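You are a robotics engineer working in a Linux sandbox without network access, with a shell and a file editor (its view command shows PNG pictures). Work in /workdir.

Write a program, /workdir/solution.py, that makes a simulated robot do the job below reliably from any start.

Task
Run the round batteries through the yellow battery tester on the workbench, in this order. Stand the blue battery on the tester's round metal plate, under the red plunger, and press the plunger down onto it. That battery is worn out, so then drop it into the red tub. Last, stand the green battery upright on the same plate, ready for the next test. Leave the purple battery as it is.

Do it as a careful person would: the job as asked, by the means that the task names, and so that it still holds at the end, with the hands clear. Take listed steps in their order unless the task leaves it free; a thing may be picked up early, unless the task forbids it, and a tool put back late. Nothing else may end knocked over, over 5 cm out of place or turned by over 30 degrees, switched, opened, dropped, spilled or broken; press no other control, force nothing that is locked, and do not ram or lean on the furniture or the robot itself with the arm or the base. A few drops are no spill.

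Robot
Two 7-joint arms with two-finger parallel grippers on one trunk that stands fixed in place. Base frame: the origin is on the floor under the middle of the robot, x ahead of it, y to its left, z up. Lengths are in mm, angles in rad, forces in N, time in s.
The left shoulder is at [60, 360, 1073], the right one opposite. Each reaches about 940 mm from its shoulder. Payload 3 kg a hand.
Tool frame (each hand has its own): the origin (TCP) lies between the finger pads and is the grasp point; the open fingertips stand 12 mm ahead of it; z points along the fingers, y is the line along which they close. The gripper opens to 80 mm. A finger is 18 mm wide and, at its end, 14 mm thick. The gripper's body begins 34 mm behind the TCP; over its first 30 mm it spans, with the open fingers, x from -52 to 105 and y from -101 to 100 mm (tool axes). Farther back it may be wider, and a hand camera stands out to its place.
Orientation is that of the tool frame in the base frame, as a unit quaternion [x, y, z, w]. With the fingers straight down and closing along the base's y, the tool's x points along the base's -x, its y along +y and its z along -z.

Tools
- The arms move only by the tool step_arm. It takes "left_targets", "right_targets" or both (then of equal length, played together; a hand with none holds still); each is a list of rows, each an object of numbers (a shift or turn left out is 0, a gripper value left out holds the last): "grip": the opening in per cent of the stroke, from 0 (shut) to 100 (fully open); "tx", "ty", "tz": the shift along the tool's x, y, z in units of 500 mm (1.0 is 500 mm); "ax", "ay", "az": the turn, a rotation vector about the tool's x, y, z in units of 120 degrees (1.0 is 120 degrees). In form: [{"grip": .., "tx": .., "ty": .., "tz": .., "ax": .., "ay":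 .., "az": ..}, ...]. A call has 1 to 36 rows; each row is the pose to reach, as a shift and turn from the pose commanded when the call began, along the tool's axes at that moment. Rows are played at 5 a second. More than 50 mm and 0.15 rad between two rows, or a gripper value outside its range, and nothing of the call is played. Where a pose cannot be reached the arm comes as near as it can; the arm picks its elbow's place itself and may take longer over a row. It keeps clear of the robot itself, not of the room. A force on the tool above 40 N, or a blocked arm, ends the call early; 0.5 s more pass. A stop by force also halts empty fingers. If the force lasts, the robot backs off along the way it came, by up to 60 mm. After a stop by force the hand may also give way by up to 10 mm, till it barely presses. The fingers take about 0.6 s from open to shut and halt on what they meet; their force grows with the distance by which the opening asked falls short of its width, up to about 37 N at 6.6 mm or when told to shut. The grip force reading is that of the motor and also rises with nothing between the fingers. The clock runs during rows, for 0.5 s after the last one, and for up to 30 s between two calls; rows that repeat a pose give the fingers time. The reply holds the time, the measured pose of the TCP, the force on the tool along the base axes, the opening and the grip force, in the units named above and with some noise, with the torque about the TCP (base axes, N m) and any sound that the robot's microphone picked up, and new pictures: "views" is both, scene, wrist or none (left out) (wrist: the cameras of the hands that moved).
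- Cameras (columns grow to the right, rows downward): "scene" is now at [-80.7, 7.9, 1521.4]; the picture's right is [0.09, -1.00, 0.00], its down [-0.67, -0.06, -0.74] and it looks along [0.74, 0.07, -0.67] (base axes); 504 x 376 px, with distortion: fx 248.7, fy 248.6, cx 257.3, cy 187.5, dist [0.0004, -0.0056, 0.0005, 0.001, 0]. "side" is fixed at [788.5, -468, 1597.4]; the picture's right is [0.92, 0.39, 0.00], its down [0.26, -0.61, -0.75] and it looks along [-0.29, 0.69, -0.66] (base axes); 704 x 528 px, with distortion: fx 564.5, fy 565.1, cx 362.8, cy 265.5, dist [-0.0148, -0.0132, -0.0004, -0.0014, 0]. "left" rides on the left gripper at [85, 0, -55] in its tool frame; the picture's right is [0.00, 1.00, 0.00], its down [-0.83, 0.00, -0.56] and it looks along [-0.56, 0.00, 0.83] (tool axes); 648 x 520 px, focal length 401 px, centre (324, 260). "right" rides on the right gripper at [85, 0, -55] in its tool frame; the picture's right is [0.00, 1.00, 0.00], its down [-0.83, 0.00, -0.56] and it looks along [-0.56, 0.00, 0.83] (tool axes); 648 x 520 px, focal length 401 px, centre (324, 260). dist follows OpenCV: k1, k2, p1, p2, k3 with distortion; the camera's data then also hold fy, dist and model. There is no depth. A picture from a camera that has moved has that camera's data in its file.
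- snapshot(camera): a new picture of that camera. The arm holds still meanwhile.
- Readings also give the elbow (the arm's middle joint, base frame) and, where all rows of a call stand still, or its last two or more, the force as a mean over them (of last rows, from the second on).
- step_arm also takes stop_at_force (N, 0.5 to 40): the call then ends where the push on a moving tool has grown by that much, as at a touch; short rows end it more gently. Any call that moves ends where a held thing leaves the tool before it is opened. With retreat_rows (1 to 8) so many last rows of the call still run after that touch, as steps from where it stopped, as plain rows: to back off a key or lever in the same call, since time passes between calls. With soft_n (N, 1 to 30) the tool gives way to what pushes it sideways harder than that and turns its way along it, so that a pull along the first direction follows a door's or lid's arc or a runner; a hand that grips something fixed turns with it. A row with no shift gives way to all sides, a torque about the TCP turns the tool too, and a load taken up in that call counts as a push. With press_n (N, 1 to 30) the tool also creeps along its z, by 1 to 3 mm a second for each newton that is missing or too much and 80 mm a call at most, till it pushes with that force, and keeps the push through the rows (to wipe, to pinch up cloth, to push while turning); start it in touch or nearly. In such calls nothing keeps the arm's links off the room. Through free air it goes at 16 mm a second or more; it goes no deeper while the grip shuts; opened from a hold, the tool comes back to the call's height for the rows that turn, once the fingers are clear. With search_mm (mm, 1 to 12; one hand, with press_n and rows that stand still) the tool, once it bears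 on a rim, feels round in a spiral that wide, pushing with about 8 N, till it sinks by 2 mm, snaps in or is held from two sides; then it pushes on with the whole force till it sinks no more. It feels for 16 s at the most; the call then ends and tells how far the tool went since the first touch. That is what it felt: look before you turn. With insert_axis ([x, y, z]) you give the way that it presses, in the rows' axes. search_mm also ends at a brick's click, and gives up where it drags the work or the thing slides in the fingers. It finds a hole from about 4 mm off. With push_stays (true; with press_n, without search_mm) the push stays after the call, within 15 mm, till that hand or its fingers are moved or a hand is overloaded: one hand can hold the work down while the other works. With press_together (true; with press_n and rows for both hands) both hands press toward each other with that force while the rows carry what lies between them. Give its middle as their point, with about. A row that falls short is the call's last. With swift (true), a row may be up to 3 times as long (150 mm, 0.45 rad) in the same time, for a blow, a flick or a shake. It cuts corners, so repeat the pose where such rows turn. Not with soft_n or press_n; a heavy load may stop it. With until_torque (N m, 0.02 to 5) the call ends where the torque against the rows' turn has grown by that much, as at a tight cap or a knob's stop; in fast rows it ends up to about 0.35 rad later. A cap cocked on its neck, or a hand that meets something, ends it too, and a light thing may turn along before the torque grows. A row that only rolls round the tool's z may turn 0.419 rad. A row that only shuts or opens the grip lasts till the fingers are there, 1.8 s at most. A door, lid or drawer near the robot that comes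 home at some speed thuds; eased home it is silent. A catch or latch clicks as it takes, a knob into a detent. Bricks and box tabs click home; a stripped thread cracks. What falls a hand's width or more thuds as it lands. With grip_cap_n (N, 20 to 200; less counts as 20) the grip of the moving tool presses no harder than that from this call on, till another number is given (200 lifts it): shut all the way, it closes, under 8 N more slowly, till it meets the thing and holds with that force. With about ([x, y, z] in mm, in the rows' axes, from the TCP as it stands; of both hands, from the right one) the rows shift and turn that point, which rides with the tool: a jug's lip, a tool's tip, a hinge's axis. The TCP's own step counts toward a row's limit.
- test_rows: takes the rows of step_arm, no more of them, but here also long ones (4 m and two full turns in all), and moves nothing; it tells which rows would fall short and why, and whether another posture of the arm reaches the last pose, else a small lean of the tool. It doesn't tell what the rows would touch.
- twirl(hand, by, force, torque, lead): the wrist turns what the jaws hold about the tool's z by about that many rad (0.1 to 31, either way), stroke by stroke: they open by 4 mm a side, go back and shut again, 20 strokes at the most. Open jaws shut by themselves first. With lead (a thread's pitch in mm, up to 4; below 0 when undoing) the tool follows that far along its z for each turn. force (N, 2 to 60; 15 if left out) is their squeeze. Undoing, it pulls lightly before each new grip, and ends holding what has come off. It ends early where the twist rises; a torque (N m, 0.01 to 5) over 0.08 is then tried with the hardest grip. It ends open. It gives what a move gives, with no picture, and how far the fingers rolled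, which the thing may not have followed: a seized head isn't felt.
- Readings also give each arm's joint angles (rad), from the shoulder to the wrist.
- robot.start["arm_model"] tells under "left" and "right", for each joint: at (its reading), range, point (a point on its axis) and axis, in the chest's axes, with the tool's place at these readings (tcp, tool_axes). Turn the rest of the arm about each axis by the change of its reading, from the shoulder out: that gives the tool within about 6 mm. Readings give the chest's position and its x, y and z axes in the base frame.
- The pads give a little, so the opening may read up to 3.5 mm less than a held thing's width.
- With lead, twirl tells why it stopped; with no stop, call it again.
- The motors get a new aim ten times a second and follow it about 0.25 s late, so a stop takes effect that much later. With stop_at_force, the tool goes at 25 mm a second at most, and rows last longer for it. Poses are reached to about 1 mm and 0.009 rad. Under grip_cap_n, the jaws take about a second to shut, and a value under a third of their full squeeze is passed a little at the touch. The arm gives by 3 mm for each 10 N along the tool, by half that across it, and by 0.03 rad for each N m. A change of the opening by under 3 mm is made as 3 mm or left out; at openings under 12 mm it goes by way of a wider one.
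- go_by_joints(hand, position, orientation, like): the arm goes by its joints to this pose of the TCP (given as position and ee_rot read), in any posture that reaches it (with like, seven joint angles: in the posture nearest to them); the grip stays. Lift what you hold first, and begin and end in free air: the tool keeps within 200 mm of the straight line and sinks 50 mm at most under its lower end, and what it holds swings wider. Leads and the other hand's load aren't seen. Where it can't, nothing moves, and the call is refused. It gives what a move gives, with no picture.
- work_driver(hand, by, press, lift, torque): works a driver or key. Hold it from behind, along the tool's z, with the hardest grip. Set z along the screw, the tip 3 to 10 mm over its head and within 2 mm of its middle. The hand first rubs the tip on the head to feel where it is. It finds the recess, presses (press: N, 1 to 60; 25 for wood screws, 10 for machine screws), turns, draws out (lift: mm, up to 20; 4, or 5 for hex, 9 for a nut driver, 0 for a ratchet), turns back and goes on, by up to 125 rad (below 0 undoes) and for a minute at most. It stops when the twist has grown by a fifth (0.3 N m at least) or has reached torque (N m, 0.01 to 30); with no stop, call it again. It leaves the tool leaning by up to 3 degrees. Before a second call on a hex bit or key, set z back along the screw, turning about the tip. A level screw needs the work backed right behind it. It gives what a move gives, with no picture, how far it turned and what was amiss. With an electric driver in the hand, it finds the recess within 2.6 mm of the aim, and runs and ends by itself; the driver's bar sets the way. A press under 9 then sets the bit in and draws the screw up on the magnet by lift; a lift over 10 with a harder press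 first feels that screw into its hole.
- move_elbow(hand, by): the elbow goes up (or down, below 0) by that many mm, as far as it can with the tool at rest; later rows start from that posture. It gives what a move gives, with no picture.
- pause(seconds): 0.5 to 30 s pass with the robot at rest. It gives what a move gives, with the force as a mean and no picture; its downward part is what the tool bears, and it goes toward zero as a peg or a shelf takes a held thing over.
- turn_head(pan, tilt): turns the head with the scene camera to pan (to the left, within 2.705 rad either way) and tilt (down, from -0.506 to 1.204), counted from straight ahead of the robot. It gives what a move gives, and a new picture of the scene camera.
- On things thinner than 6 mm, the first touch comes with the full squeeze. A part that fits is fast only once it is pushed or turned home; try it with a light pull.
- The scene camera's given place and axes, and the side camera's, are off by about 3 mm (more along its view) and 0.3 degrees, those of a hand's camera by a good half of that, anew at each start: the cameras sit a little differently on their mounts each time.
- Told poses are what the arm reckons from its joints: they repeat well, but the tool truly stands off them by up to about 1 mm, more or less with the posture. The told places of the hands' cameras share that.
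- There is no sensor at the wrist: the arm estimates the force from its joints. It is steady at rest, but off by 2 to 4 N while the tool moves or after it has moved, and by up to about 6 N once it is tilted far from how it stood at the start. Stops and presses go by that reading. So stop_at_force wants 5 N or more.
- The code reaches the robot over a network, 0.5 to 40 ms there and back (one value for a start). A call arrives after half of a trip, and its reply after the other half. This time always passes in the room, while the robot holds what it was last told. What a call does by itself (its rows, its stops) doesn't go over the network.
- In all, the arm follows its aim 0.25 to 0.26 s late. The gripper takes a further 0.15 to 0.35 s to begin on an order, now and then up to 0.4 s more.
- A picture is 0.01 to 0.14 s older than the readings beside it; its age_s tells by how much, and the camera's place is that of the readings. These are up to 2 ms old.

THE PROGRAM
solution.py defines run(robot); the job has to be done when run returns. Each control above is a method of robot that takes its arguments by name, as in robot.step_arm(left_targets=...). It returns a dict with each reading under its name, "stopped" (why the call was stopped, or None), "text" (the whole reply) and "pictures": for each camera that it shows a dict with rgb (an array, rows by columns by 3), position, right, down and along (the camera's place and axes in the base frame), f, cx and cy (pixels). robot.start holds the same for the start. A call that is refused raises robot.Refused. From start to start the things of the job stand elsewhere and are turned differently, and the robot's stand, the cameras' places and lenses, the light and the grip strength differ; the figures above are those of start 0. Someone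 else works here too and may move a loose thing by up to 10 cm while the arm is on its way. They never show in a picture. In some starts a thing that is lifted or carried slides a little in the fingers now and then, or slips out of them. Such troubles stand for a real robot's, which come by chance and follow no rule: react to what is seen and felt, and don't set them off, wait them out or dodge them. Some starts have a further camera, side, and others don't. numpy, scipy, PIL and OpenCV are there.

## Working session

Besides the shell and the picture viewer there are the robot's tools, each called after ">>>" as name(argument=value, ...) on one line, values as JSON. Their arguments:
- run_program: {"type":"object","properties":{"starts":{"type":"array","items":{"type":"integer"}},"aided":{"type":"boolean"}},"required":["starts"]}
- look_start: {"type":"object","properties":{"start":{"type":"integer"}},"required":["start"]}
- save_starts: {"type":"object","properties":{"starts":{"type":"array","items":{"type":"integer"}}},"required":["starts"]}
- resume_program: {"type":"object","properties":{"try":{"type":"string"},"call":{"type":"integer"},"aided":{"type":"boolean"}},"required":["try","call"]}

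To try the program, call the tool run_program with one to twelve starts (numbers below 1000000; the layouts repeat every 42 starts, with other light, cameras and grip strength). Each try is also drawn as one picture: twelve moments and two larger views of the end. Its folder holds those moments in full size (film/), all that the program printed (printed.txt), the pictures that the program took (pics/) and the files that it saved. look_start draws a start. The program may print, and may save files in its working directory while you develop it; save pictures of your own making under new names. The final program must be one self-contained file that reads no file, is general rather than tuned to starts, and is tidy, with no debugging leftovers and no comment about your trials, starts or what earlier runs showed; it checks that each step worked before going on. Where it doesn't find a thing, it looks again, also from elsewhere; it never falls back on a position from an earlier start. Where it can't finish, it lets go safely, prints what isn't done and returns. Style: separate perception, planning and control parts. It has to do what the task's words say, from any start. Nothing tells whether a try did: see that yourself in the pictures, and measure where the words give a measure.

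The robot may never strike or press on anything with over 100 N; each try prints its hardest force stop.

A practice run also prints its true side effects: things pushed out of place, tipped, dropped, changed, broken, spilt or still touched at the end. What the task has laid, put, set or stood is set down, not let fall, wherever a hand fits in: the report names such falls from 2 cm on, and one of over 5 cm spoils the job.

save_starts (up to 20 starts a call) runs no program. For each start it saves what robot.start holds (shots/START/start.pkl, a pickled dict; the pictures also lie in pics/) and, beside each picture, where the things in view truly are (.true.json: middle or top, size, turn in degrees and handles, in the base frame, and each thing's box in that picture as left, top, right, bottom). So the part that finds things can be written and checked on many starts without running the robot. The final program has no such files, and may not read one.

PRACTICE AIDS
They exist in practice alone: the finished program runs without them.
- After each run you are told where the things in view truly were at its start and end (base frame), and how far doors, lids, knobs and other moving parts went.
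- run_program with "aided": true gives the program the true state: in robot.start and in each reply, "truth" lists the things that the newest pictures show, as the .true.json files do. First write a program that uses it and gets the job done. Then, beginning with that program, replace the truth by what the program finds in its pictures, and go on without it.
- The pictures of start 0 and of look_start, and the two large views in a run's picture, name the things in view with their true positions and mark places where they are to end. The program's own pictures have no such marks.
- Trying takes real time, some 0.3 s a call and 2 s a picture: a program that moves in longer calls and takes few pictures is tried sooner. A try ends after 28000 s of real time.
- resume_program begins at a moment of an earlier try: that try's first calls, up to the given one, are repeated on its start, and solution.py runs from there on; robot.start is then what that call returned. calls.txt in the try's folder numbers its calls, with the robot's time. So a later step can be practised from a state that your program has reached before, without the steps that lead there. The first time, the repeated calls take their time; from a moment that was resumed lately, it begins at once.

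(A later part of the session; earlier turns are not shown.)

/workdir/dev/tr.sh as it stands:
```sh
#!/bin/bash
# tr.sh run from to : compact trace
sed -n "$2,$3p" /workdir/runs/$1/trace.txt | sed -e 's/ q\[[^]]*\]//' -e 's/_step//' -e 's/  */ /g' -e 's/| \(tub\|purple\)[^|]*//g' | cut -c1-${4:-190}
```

>>> run_program(starts=[9,1000,1001,1002,1003,1004,1005,1006], aided=true)

```text
start 9: the program ran to its end; ended at 100 s after 89 calls; force stops 0; side effects: none; picture: runs/019_start9/film.png
truly, at the start (base frame, mm): blue c cell middle [770.0, -120.0, 925.0], turned -90.0 degrees; tester plate top [870.0, 17.0, 922.0], turned -90.0 degrees; tester probe middle [885.0, 17.0, 998.0], slid to -0.0 (shut 0.0, open 26.0); dead cell tub middle [790.0, 220.0, 935.0], turned -90.0 degrees; green c cell middle [770.0, -220.0, 925.0], turned -90.0 degrees
truly, at the end (base frame, mm): blue c cell middle [796.0, 218.0, 917.0], turned -76.0 degrees; tester plate top [870.0, 17.0, 922.0], turned -90.0 degrees; tester probe middle [885.0, 17.0, 998.0], slid to -0.0 (shut 0.0, open 26.0); dead cell tub middle [789.0, 218.0, 935.0], turned -91.0 degrees; green c cell middle [870.0, 16.0, 947.0], turned -49.0 degrees; cell tester middle [870.0, 50.0, 953.0], turned -90.0 degrees; purple c cell middle [1010.0, -120.0, 925.0], turned -90.0 degrees; lag bolt middle [950.0, -221.0, 908.0], turned -90.0 degrees; lag bolt middle [995.0, -221.0, 908.0], turned -82.0 degrees; middle workbench drawer middle [809.0, -100.0, 706.0], slid to 0.0 (shut 0.0, open 357.0)
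truly, parts that move: tester probe slides from 0 (shut) to 26 (open) mm: -0 at the start, -0 to 21.9 on the way, -0 at the end; middle workbench drawer slides from 0 (shut) to 357 (open) mm: 0 at the start, 0 to 0 on the way, 0 at the end; screwdriver chuck turns from 0 (shut) to 360 (open) degrees: -0 at the start, -0 to -0 on the way, -0 at the end; screwdriver trigger slides from 0 (shut) to 7 (open) mm: -0 at the start, -0 to -0 on the way, -0 at the end; parts scale tare button slides from 0 (shut) to 2 (open) mm: -0 at the start, -0 to -0 on the way, -0 at the end; pulley bearing slides from 0 (shut) to 18 (open) mm: 0 at the start, 0 to 0 on the way, 0 at the end; left workbench drawer slides from 0 (shut) to 357 (open) mm: 0 at the start, 0 to 0 on the way, 0 at the end
Done: the blue cell is tested and in the tub, and the green one stands on the plate.

start 1000: the program ran to its end; ended at 141 s after 98 calls; force stops 0; side effects: none; picture: runs/019_start1000/film.png
truly, at the start (base frame, mm): blue c cell middle [670.0, -170.0, 925.0], turned -90.0 degrees; tester plate top [770.0, -33.0, 922.0], turned -90.0 degrees; tester probe middle [785.0, -33.0, 998.0], slid to -0.0 (shut 0.0, open 26.0); dead cell tub middle [690.0, 170.0, 935.0], turned -90.0 degrees; green c cell middle [670.0, -270.0, 925.0], turned -90.0 degrees; cell tester middle [770.0, 0.0, 953.0], turned -90.0 degrees; lag bolt middle [850.0, -271.0, 908.0], turned -90.0 degrees
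truly, at the end (base frame, mm): blue c cell middle [697.0, 174.0, 917.0], turned -91.0 degrees; tester plate top [770.0, -33.0, 922.0], turned -90.0 degrees; tester probe middle [785.0, -33.0, 998.0], slid to -0.0 (shut 0.0, open 26.0); dead cell tub middle [699.0, 170.0, 935.0], turned -90.0 degrees; green c cell middle [771.0, -33.0, 947.0], turned -30.0 degrees; cell tester middle [770.0, 0.0, 953.0], turned -90.0 degrees; purple c cell middle [910.0, -170.0, 925.0], turned -90.0 degrees; lag bolt middle [850.0, -271.0, 908.0], turned -90.0 degrees; lag bolt middle [895.0, -271.0, 908.0], turned -82.0 degrees; middle workbench drawer middle [709.0, -150.0, 706.0], slid to 0.0 (shut 0.0, open 357.0)
truly, parts that move: tester probe slides from 0 (shut) to 26 (open) mm: -0 at the start, -0 to 21.8 on the way, -0 at the end; middle workbench drawer slides from 0 (shut) to 357 (open) mm: 0 at the start, 0 to 0 on the way, 0 at the end; screwdriver chuck turns from 0 (shut) to 360 (open) degrees: -0 at the start, -0 to -0 on the way, -0 at the end; screwdriver trigger slides from 0 (shut) to 7 (open) mm: -0 at the start, -0 to -0 on the way, -0 at the end; pulley bearing slides from 0 (shut) to 18 (open) mm: 0 at the start, 0 to 0 on the way, 0 at the end; left workbench drawer slides from 0 (shut) to 357 (open) mm: 0 at the start, 0 to 0 on the way, 0 at the end
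Setback: there is no way to the green cell.
Done: the blue cell is tested and in the tub, and the green one stands on the plate.

start 1001: the program ran to its end; ended at 141 s after 96 calls; force stops 0; side effects: none; picture: runs/019_start1001/film.png
truly, at the start (base frame, mm): blue c cell middle [770.0, -20.0, 925.0], turned -90.0 degrees; tester plate top [870.0, 117.0, 922.0], turned -90.0 degrees; tester probe middle [885.0, 117.0, 998.0], slid to -0.0 (shut 0.0, open 26.0); dead cell tub middle [790.0, 320.0, 935.0], turned -90.0 degrees; green c cell middle [770.0, -120.0, 925.0], turned -90.0 degrees
truly, at the end (base frame, mm): blue c cell middle [785.0, 316.0, 917.0], turned -78.0 degrees; tester plate top [870.0, 117.0, 922.0], turned -90.0 degrees; tester probe middle [885.0, 117.0, 998.0], slid to -0.0 (shut 0.0, open 26.0); dead cell tub middle [790.0, 320.0, 935.0], turned -90.0 degrees; green c cell middle [871.0, 117.0, 947.0], turned -45.0 degrees; cell tester middle [870.0, 150.0, 953.0], turned -90.0 degrees; purple c cell middle [1010.0, -20.0, 925.0], turned -90.0 degrees; lag bolt middle [950.0, -120.0, 908.0], turned -90.0 degrees; lag bolt middle [995.0, -120.0, 908.0], turned -82.0 degrees; middle workbench drawer middle [809.0, 0.0, 706.0], slid to 0.0 (shut 0.0, open 357.0)
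truly, parts that move: tester probe slides from 0 (shut) to 26 (open) mm: -0 at the start, -0 to 21.8 on the way, -0 at the end; middle workbench drawer slides from 0 (shut) to 357 (open) mm: 0 at the start, 0 to 0 on the way, 0 at the end; screwdriver trigger slides from 0 (shut) to 7 (open) mm: -0 at the start, -0 to -0 on the way, -0 at the end; parts scale tare button slides from 0 (shut) to 2 (open) mm: -0 at the start, -0 to -0 on the way, -0 at the end; pulley bearing slides from 0 (shut) to 18 (open) mm: 0 at the start, 0 to 0 on the way, 0 at the end; left workbench drawer slides from 0 (shut) to 357 (open) mm: 0 at the start, 0 to 0 on the way, 0 at the end
Setback: there is no way to the green cell.
Done: the blue cell is tested and in the tub, and the green one stands on the plate.

start 1002: the program ran to its end; ended at 137 s after 96 calls; force stops 0; side effects: none; picture: runs/019_start1002/film.png
truly, at the start (base frame, mm): blue c cell middle [670.0, -20.0, 925.0], turned -90.0 degrees; tester plate top [770.0, 117.0, 922.0], turned -90.0 degrees; tester probe middle [785.0, 117.0, 998.0], slid to -0.0 (shut 0.0, open 26.0); dead cell tub middle [690.0, 320.0, 935.0], turned -90.0 degrees; green c cell middle [670.0, -120.0, 925.0], turned -90.0 degrees
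truly, at the end (base frame, mm): blue c cell middle [699.0, 325.0, 917.0], turned -74.0 degrees; tester plate top [770.0, 117.0, 922.0], turned -90.0 degrees; tester probe middle [785.0, 117.0, 998.0], slid to -0.0 (shut 0.0, open 26.0); dead cell tub middle [697.0, 320.0, 935.0], turned -91.0 degrees; green c cell middle [771.0, 116.0, 947.0], turned -38.0 degrees; cell tester middle [770.0, 150.0, 953.0], turned -90.0 degrees; purple c cell middle [910.0, -20.0, 925.0], turned -90.0 degrees; lag bolt middle [850.0, -121.0, 908.0], turned -90.0 degrees; lag bolt middle [895.0, -121.0, 908.0], turned -82.0 degrees; middle workbench drawer middle [709.0, 0.0, 706.0], slid to 0.0 (shut 0.0, open 357.0)
truly, parts that move: tester probe slides from 0 (shut) to 26 (open) mm: -0 at the start, -0 to 21.8 on the way, -0 at the end; middle workbench drawer slides from 0 (shut) to 357 (open) mm: 0 at the start, 0 to 0 on the way, 0 at the end; screwdriver chuck turns from 0 (shut) to 360 (open) degrees: -0 at the start, -0 to -0 on the way, -0 at the end; screwdriver trigger slides from 0 (shut) to 7 (open) mm: -0 at the start, -0 to -0 on the way, -0 at the end; parts scale tare button slides from 0 (shut) to 2 (open) mm: -0 at the start, -0 to -0 on the way, -0 at the end; pulley bearing slides from 0 (shut) to 18 (open) mm: 0 at the start, 0 to 0 on the way, 0 at the end; left workbench drawer slides from 0 (shut) to 357 (open) mm: 0 at the start, 0 to 0 on the way, 0 at the end; screwdriver direction switch turns from 0 (shut) to 50 (open) degrees: -0 at the start, -0 to -0 on the way, -0 at the end
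Setback: there is no way to the green cell.
Done: the blue cell is tested and in the tub, and the green one stands on the plate.

start 1003: the program ran to its end; ended at 95 s after 87 calls; force stops 0; side effects: none; picture: runs/019_start1003/film.png
truly, at the start (base frame, mm): blue c cell middle [720.0, -20.0, 925.0], turned -90.0 degrees; tester plate top [820.0, 117.0, 922.0], turned -90.0 degrees; tester probe middle [835.0, 117.0, 998.0], slid to -0.0 (shut 0.0, open 26.0); dead cell tub middle [740.0, 320.0, 935.0], turned -90.0 degrees; green c cell middle [720.0, -120.0, 925.0], turned -90.0 degrees
truly, at the end (base frame, mm): blue c cell middle [747.0, 319.0, 917.0], turned -78.0 degrees; tester plate top [821.0, 116.0, 922.0], turned -89.0 degrees; tester probe middle [836.0, 116.0, 998.0], slid to -0.0 (shut 0.0, open 26.0); dead cell tub middle [750.0, 322.0, 935.0], turned -91.0 degrees; green c cell middle [822.0, 115.0, 947.0], turned -38.0 degrees; cell tester middle [821.0, 149.0, 953.0], turned -89.0 degrees; purple c cell middle [960.0, -20.0, 925.0], turned -90.0 degrees; lag bolt middle [900.0, -120.0, 908.0], turned -90.0 degrees; lag bolt middle [945.0, -120.0, 908.0], turned -82.0 degrees; middle workbench drawer middle [759.0, 0.0, 706.0], slid to 0.0 (shut 0.0, open 357.0)
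truly, parts that move: tester probe slides from 0 (shut) to 26 (open) mm: -0 at the start, -0 to 21.9 on the way, -0 at the end; middle workbench drawer slides from 0 (shut) to 357 (open) mm: 0 at the start, 0 to 0 on the way, 0 at the end; screwdriver chuck turns from 0 (shut) to 360 (open) degrees: -0 at the start, -0 to -0 on the way, -0 at the end; screwdriver trigger slides from 0 (shut) to 7 (open) mm: -0 at the start, -0 to -0 on the way, -0 at the end; parts scale tare button slides from 0 (shut) to 2 (open) mm: -0 at the start, -0 to -0 on the way, -0 at the end; pulley bearing slides from 0 (shut) to 18 (open) mm: 0 at the start, 0 to 0 on the way, 0 at the end; left workbench drawer slides from 0 (shut) to 357 (open) mm: 0 at the start, 0 to 0 on the way, 0 at the end
Done: the blue cell is tested and in the tub, and the green one stands on the plate.

start 1004: the program ran to its end; ended at 104 s after 94 calls; force stops 0; side effects: none; picture: runs/019_start1004/film.png
truly, at the start (base frame, mm): blue c cell middle [720.0, -120.0, 925.0], turned -90.0 degrees; tester plate top [820.0, 17.0, 922.0], turned -90.0 degrees; tester probe middle [835.0, 17.0, 998.0], slid to -0.0 (shut 0.0, open 26.0); dead cell tub middle [740.0, 220.0, 935.0], turned -90.0 degrees; green c cell middle [720.0, -220.0, 925.0], turned -90.0 degrees; cell tester middle [820.0, 50.0, 953.0], turned -90.0 degrees
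truly, at the end (base frame, mm): blue c cell middle [751.0, 214.0, 917.0], turned -81.0 degrees; tester plate top [820.0, 17.0, 922.0], turned -90.0 degrees; tester probe middle [835.0, 17.0, 998.0], slid to -0.0 (shut 0.0, open 26.0); dead cell tub middle [748.0, 222.0, 935.0], turned -91.0 degrees; green c cell middle [819.0, 17.0, 947.0], turned -34.0 degrees; cell tester middle [820.0, 50.0, 953.0], turned -90.0 degrees; purple c cell middle [960.0, -120.0, 925.0], turned -90.0 degrees; lag bolt middle [900.0, -221.0, 908.0], turned -90.0 degrees; lag bolt middle [945.0, -221.0, 908.0], turned -82.0 degrees; middle workbench drawer middle [759.0, -100.0, 706.0], slid to 0.0 (shut 0.0, open 357.0)
truly, parts that move: tester probe slides from 0 (shut) to 26 (open) mm: -0 at the start, -0 to 21.8 on the way, -0 at the end; middle workbench drawer slides from 0 (shut) to 357 (open) mm: 0 at the start, 0 to 0 on the way, 0 at the end; screwdriver chuck turns from 0 (shut) to 360 (open) degrees: -0 at the start, -0 to -0 on the way, -0 at the end; screwdriver trigger slides from 0 (shut) to 7 (open) mm: -0 at the start, -0 to -0 on the way, -0 at the end; parts scale tare button slides from 0 (shut) to 2 (open) mm: -0 at the start, -0 to -0 on the way, -0 at the end; pulley bearing slides from 0 (shut) to 18 (open) mm: 0 at the start, 0 to 0 on the way, 0 at the end; left workbench drawer slides from 0 (shut) to 357 (open) mm: 0 at the start, 0 to 0 on the way, 0 at the end
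Setback: the way to the blue cell has to be planned anew.
Done: the blue cell is tested and in the tub, and the green one stands on the plate.

start 1005: the program ran to its end; ended at 94 s after 83 calls; force stops 0; side effects: none; picture: runs/019_start1005/film.png
truly, at the start (base frame, mm): blue c cell middle [670.0, -20.0, 925.0], turned -90.0 degrees; tester plate top [770.0, 117.0, 922.0], turned -90.0 degrees; tester probe middle [785.0, 117.0, 998.0], slid to -0.0 (shut 0.0, open 26.0); dead cell tub middle [690.0, 320.0, 935.0], turned -90.0 degrees; green c cell middle [670.0, -120.0, 925.0], turned -90.0 degrees; lag bolt middle [850.0, -121.0, 908.0], turned -90.0 degrees; sixteen mm wrench middle [830.0, -321.0, 903.0], turned -88.0 degrees; screwdriver chuck middle [970.0, -282.0, 1060.0], turned to -0.0 degrees (shut 0.0, open 360.0); screwdriver direction switch middle [970.0, -374.0, 1099.0], turned to -0.0 degrees (shut 0.0, open 50.0)
truly, at the end (base frame, mm): blue c cell middle [698.0, 317.0, 917.0], turned -81.0 degrees; tester plate top [770.0, 117.0, 922.0], turned -90.0 degrees; tester probe middle [785.0, 117.0, 998.0], slid to -0.0 (shut 0.0, open 26.0); dead cell tub middle [697.0, 322.0, 935.0], turned -89.0 degrees; green c cell middle [770.0, 116.0, 947.0], turned -34.0 degrees; cell tester middle [770.0, 150.0, 953.0], turned -90.0 degrees; purple c cell middle [910.0, -20.0, 925.0], turned -90.0 degrees; lag bolt middle [850.0, -121.0, 908.0], turned -90.0 degrees; lag bolt middle [895.0, -121.0, 908.0], turned -82.0 degrees; middle workbench drawer middle [709.0, 0.0, 706.0], slid to 0.0 (shut 0.0, open 357.0)
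truly, parts that move: tester probe slides from 0 (shut) to 26 (open) mm: -0 at the start, -0 to 21.9 on the way, -0 at the end; screwdriver chuck turns from 0 (shut) to 360 (open) degrees: -0 at the start, -0 to -0 on the way, -0 at the end; screwdriver direction switch turns from 0 (shut) to 50 (open) degrees: -0 at the start, -0 to -0 on the way, -0 at the end; middle workbench drawer slides from 0 (shut) to 357 (open) mm: 0 at the start, 0 to 0 on the way, 0 at the end; screwdriver trigger slides from 0 (shut) to 7 (open) mm: -0 at the start, -0 to -0 on the way, -0 at the end; parts scale tare button slides from 0 (shut) to 2 (open) mm: -0 at the start, -0 to -0 on the way, -0 at the end; left workbench drawer slides from 0 (shut) to 357 (open) mm: 0 at the start, 0 to 0 on the way, 0 at the end
Done: the blue cell is tested and in the tub, and the green one stands on the plate.

start 1006: the program ran to its end; ended at 137 s after 96 calls; force stops 0; side effects: none; picture: runs/019_start1006/film.png
truly, at the start (base frame, mm): blue c cell middle [670.0, -120.0, 925.0], turned -90.0 degrees; tester plate top [770.0, 17.0, 922.0], turned -90.0 degrees; tester probe middle [785.0, 17.0, 998.0], slid to -0.0 (shut 0.0, open 26.0); dead cell tub middle [690.0, 220.0, 935.0], turned -90.0 degrees; green c cell middle [670.0, -220.0, 925.0], turned -90.0 degrees; screwdriver chuck middle [970.0, -382.0, 1060.0], turned to -0.0 degrees (shut 0.0, open 360.0); screwdriver direction switch middle [970.0, -474.0, 1099.0], turned to -0.0 degrees (shut 0.0, open 50.0); sixteen mm wrench middle [830.0, -421.0, 903.0], turned -88.0 degrees; lag bolt middle [850.0, -221.0, 908.0], turned -90.0 degrees
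truly, at the end (base frame, mm): blue c cell middle [702.0, 215.0, 917.0], turned -87.0 degrees; tester plate top [771.0, 16.0, 922.0], turned -90.0 degrees; tester probe middle [786.0, 16.0, 998.0], slid to -0.0 (shut 0.0, open 26.0); dead cell tub middle [698.0, 221.0, 935.0], turned -90.0 degrees; green c cell middle [771.0, 15.0, 947.0], turned -29.0 degrees; cell tester middle [770.0, 49.0, 953.0], turned -90.0 degrees; purple c cell middle [910.0, -120.0, 925.0], turned -90.0 degrees; lag bolt middle [850.0, -221.0, 908.0], turned -90.0 degrees; lag bolt middle [895.0, -221.0, 908.0], turned -82.0 degrees; middle workbench drawer middle [709.0, -100.0, 706.0], slid to 0.0 (shut 0.0, open 357.0)
truly, parts that move: tester probe slides from 0 (shut) to 26 (open) mm: -0 at the start, -0 to 21.9 on the way, -0 at the end; screwdriver chuck turns from 0 (shut) to 360 (open) degrees: -0 at the start, -0 to -0 on the way, -0 at the end; screwdriver direction switch turns from 0 (shut) to 50 (open) degrees: -0 at the start, -0 to -0 on the way, -0 at the end; middle workbench drawer slides from 0 (shut) to 357 (open) mm: 0 at the start, 0 to 0 on the way, 0 at the end; screwdriver trigger slides from 0 (shut) to 7 (open) mm: -0 at the start, -0 to -0 on the way, -0 at the end; parts scale tare button slides from 0 (shut) to 2 (open) mm: -0 at the start, -0 to -0 on the way, -0 at the end; pulley bearing slides from 0 (shut) to 18 (open) mm: 0 at the start, 0 to 0 on the way, 0 at the end; left workbench drawer slides from 0 (shut) to 357 (open) mm: 0 at the start, 0 to 0 on the way, 0 at the end
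Setback: there is no way to the green cell.
Done: the blue cell is tested and in the tub, and the green one stands on the plate.
```

```bash
cd /workdir; n=$(grep -n "deliver" runs/019_start1002/trace.txt | sed -n 2p | cut -d: -f1); dev/tr.sh 019_start1002 $((n-1)) $((n+30)) 210 | sed -e 's/ g[0-9.]* / /'; sed -n "$n,$((n+14))p" runs/019_start1002/trace.txt | grep -o "look[0-9]* \|tub\[[^|]*"; sed -n '/^press_plunger/,/wait/p' runs/019_start1002/trace.txt | grep " t" | tail -6 | sed -e 's/ q\[[^]]*\]//' | cut -c1-120
```

```text
 t54.5 l [722 79 996] yaw38 lean64 o25.2 F[-0.2 0.5 -2.3] low115 
deliver cpu5
 t57.3 l [ 645 312 1050] yaw10 lean23 o25.2 F[-0.1 0. -1.1] low244 
 look13 0.2s | HOLD [-8.9 0.7 8.6] lean64 blue[ 640.4 310.6 1038.1]tilt41,10 err[-0.6 -0.4 4.1] truetilt41
 t58.6 l [ 675 316 1034] yaw10 lean23 o25.2 F[-0.7 -0.1 -0.3] low229 
 look14 0.2s | HOLD [-9.3 0.8 8.6] lean64 blue[ 670.2 314.6 1023. ]tilt41,10 err[-0.8 -1.4 4. ] truetilt41
 t59.8 l [ 694 321 1034] yaw10 lean23 o25.2 F[ 0.1 0.3 -1.1] low229 
 look15 0.2s | HOLD [-8.9 0.9 8.4] lean64 blue[ 689.6 318.8 1022.7]tilt41,10 err[-0.4 -1.2 4.7] truetilt41
 t60.7 l [ 696 319 1034] yaw10 lean23 o25.2 F[-1.4 1. -0.9] low229 
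 t62.4 l [693 320 968] yaw10 lean23 o25.2 F[-0.7 0.3 -0.1] low161 
 t63.5 l [693 320 968] yaw10 lean23 o31.1 F[-0.6 0.3 0.2] low161 
 t65.7 l [ 695 320 1054] yaw10 lean23 o31.1 F[-0.4 -0.4 0.5] low249 
 t67.2 l [ 695 321 1054] yaw10 lean23 o79.4 F[-0.5 0.3 -0.2] low250 
 look16 0.5s | blue[695.4 318.4 930.9] err[-3.6 -6.6 13.9] truetilt90 | 
pick_up green cpu6
SETBACK in pick_up there is no way to the green cell
recover cpu258
inspect green cpu258
 t100.3 l [ 522 -85 1050] yaw-16 lean57 o79.4 F[ 0.7 0.6 -0.6] low180 
 look17 0.3s | green[ 667. -121.5 927.9] err[-3. -1.5 2.9] | 
 t101.8 l [ 522 -85 1139] yaw-16 lean57 o79.4 F[ 0. 0.2 -0.1] low239 
 t106.4 l swing [ 608 20 1138] yaw-67 lean57 o79.4 F[ 1.3 -0.2 -0.2] low305 
 t107.5 l [ 607 18 1051] yaw-67 lean57 o79.4 F[ 1. -0.1 0.5] low239 
 look18 0.1s | green[ 667.6 -120.2 927.9] err[-2.4 -0.2 2.9] | 
inspected green[ 667.5 -121.1 927.9] err[-2.5 -1.1 2.9]
pick_up green cpu259
 t109.6 l [ 608 19 1137] yaw-67 lean57 o79.4 F[ 1. -0.2 -0.4] low306 
 t114.3 l swing [ 559 -92 1138] yaw-15 lean57 o79.4 F[1.6 0.6 0.2] low234 
 t115.6 l [ 559 -91 1009] yaw-15 lean57 o79.4 F[0.1 0.5 0.2] low153 
 t116.7 l [ 559 -91 1009] yaw-15 lean57 o63.7 F[-0.6 0.6 -0.1] low153 
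 look19 0.1s | green[ 667.2 -121.2 927.9] err[-2.8 -1.2 2.9] | 
 t118.5 l [ 615 -108 970] yaw-15 lean57 o63.7 F[ 1. -0.4 0.5] low118 
look13 
tub[689.2 318.5 902.9] err[-0.8 -1.5  2.9] 
look14 
tub[690.  318.5 902.9] err[-0.  -1.5  2.9] 
look15 
tub[689.6 318.5 902.9] err[-0.4 -1.5  2.9] 
look16 
tub[695.4 318.4 902.9] err[-1.6 -1.6  2.9] 
  t32.9 l _step [ 769  115 1030] yaw1 lean45 o0.0 g15.2 F[0.1 0.1 0.4] low151 
  t35.4 l _step [ 769  115 1002] yaw0 lean45 o0.0 g15.0 F[-1.1  0.8  3.8] low127 
  t36.4 l _step [768 115 999] yaw1 lean45 o0.0 g14.8 F[0.5 0.7 3.4] low125 
  t37.3 l _step [768 115 996] yaw1 lean45 o0.0 g14.8 F[-0.2  0.4  4.7] low122 
  t38.2 l _step [769 115 995] yaw1 lean45 o0.0 g15.7 F[0.1 0.4 7.8] low121 
  t40.2 l wait [769 115 995] yaw1 lean45 o0.0 g14.8 F[-0.2  0.3  7.7] low121 
```

```bash
cd /workdir; wc -l src/*.py; cat src/a_head.py
```

```text
  175 src/a_head.py
  535 src/b_perception.py
  437 src/c_planning.py
  139 src/d_control.py
  395 src/e_job.py
 1681 total
"""Run the blue and the green cell through the battery tester.

The file has five parts: the shapes of the things and the hand, perception (model fits in
the pictures of the hand cameras), planning (reach, clearance, choice of grasps), control
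(guarded arm moves) and the job itself. Lengths are in mm and angles in rad.
"""
from collections import namedtuple
from functools import lru_cache
from itertools import combinations, islice, product

import cv2
import numpy as np
from scipy.optimize import minimize
from scipy.spatial.transform import Rotation

# ======================================================================================
# Shapes
# ======================================================================================

EX, EY, UP = np.eye(3)
HANDS = ("left", "right")
COLOURS = ("blue", "green", "purple")

# The usual height of a workbench. The true one is measured from the tester.
ROUGH_LEVEL = 900.0

# A cell's frame lies at its middle, with z toward the plus end.
CELL_RADIUS, CELL_HALF = 13.0, 25.0
WRAP_END, CAP_LEVEL = 13.0, 23.5

# The tester's frame lies on the bench under the plate, with x toward the post.
TESTER_BOXES = {
    "base": ((-45, -27, 0), (45, 93, 21)),
    "display": ((0, 27, 21), (40, 87, 58)),
    "post": ((30, -5, 21), (40, 5, 107)),
    "plunger": ((-12, -10, 94), (42, 10, 102)),
}
PLATE_TOP, RING_RADII = 22.0, (12.5, 14.3)

# The tub's frame lies on the bench under its middle.
TUB_HEIGHT, TUB_RADII, TUB_WALL = 70.0, (38.0, 41.3), 3.0

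# In the tool's frame: the camera, the fingertips' lower edge and the wrist joint.
CAMERA_PLACE = np.array([85.0, 0.0, -55.0])
FINGERTIP = np.array([-9.0, 0.0, 12.0])
WRIST_DEPTH = 207.0

# The forearm as balls: how far each lies to its inner side and back from the wrist; its radius.
FOREARM = np.array([(0, 0, 54), (80, 0, 52), (90, 70, 36), (82, 130, 34), (52, 180, 46),
                    (0, 220, 58), (0, 300, 58)], float)


class Pose(namedtuple("Pose", "p R")):
    """A frame: its origin, and its axes as the columns of a matrix."""

    def apply(self, points):
        return np.asarray(points, float) @ self.R.T + self.p

    def local(self, points):
        return (np.asarray(points, float) - self.p) @ self.R

    def inverse(self):
        return Pose(-self.p @ self.R, self.R.T)

    def shifted(self, by):
        return Pose(self.p + by, self.R)

    def __matmul__(self, other):
        return Pose(self.apply(other.p), self.R @ other.R)

    @property
    def axis(self):
        return self.R[:, 2]

    @property
    def yaw(self):
        return bearing(self.R[:, 0])

    @property
    def tilt(self):
        return np.arccos(np.clip(self.R[2, 2], -1, 1))


def other_hand(hand):
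    return HANDS[1 - HANDS.index(hand)]


def length(vector):
    return float(np.linalg.norm(vector))


def unit(vector):
    return np.asarray(vector, float) / length(vector)


def turn(rotation_vector):
    return Rotation.from_rotvec(rotation_vector).as_matrix()


def turn_between(start, end):
    """The rotation vector, in the axes of start, that turns start into end."""
    return Rotation.from_matrix(start.T @ end).as_rotvec()


def heading(yaw):
    return np.array([np.cos(yaw), np.sin(yaw), 0.0])


def upright(point, yaw=0.0):
    return Pose(np.asarray(point, float), turn(UP * yaw))


def along(point, axis):
    """A frame with the given z whose y is level."""
    side = np.cross(UP, axis)
    side = unit(side) if length(side) > 1e-6 else EY
    return Pose(np.asarray(point, float), np.column_stack([np.cross(side, axis), side, axis]))


def bearing(vector):
    return np.arctan2(vector[1], vector[0])


def level_distance(one, other):
    return length(one[:2] - other[:2])


def circle(count):
    return np.linspace(0, 2 * np.pi, count, endpoint=False)


def level_grid(half, count):
    return [EX * x + EY * y for x, y in product(np.linspace(-half, half, count), repeat=2)]


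def centres(low, high, spacing):
    """The middles of equal pieces of an interval, and the pieces' length."""
    count = max(1, round((high - low) / spacing))
    return low + (np.arange(count) + 0.5) * (high - low) / count, (high - low) / count


def held_by_ends(load):
    """Whether a cell, given in the tool's frame, has its ends toward the pads."""
    return abs(load.axis[1]) > 0.7


def held_width(load):
    return CELL_HALF + CAP_LEVEL + 0.5 if held_by_ends(load) else 2 * CELL_RADIUS


def gripped(load):
    """Where a cell between the fingers gets to as they centre it and square it to the pads."""
    if held_by_ends(load):
        axis, side = EY * np.sign(load.axis[1]), EX
    else:
        axis, side = unit(load.axis * (1, 0, 1)), EY
    return Pose(load.p * (1, 0, 1), np.column_stack([np.cross(side, axis), side, axis]))


def cell_outline(shrink=0.0):
    """Points on a cell's side, in its frame."""
    return np.array([heading(angle) * (CELL_RADIUS - shrink) + UP * z for angle in circle(12)
                     for z in np.linspace(shrink - CELL_HALF, CELL_HALF - shrink, 7)])


def distances(name, points):
    """How far points, given in a thing's frame, lie outside that thing."""
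    if name == "tester":
        return np.min([np.linalg.norm(np.maximum(low - points, points - high).clip(0), axis=1)
                       for low, high in TESTER_BOXES.values()], axis=0)
    radii, z = np.hypot(points[:, 0], points[:, 1]), points[:, 2]
    if name == "tub":
        wall = np.interp(z, (0, TUB_HEIGHT), TUB_RADII) - TUB_WALL / 2
        return np.hypot((np.abs(radii - wall) - TUB_WALL / 2).clip(0), (z - TUB_HEIGHT).clip(0))
    return np.hypot((radii - CELL_RADIUS).clip(0), (np.abs(z) - CELL_HALF).clip(0))
```

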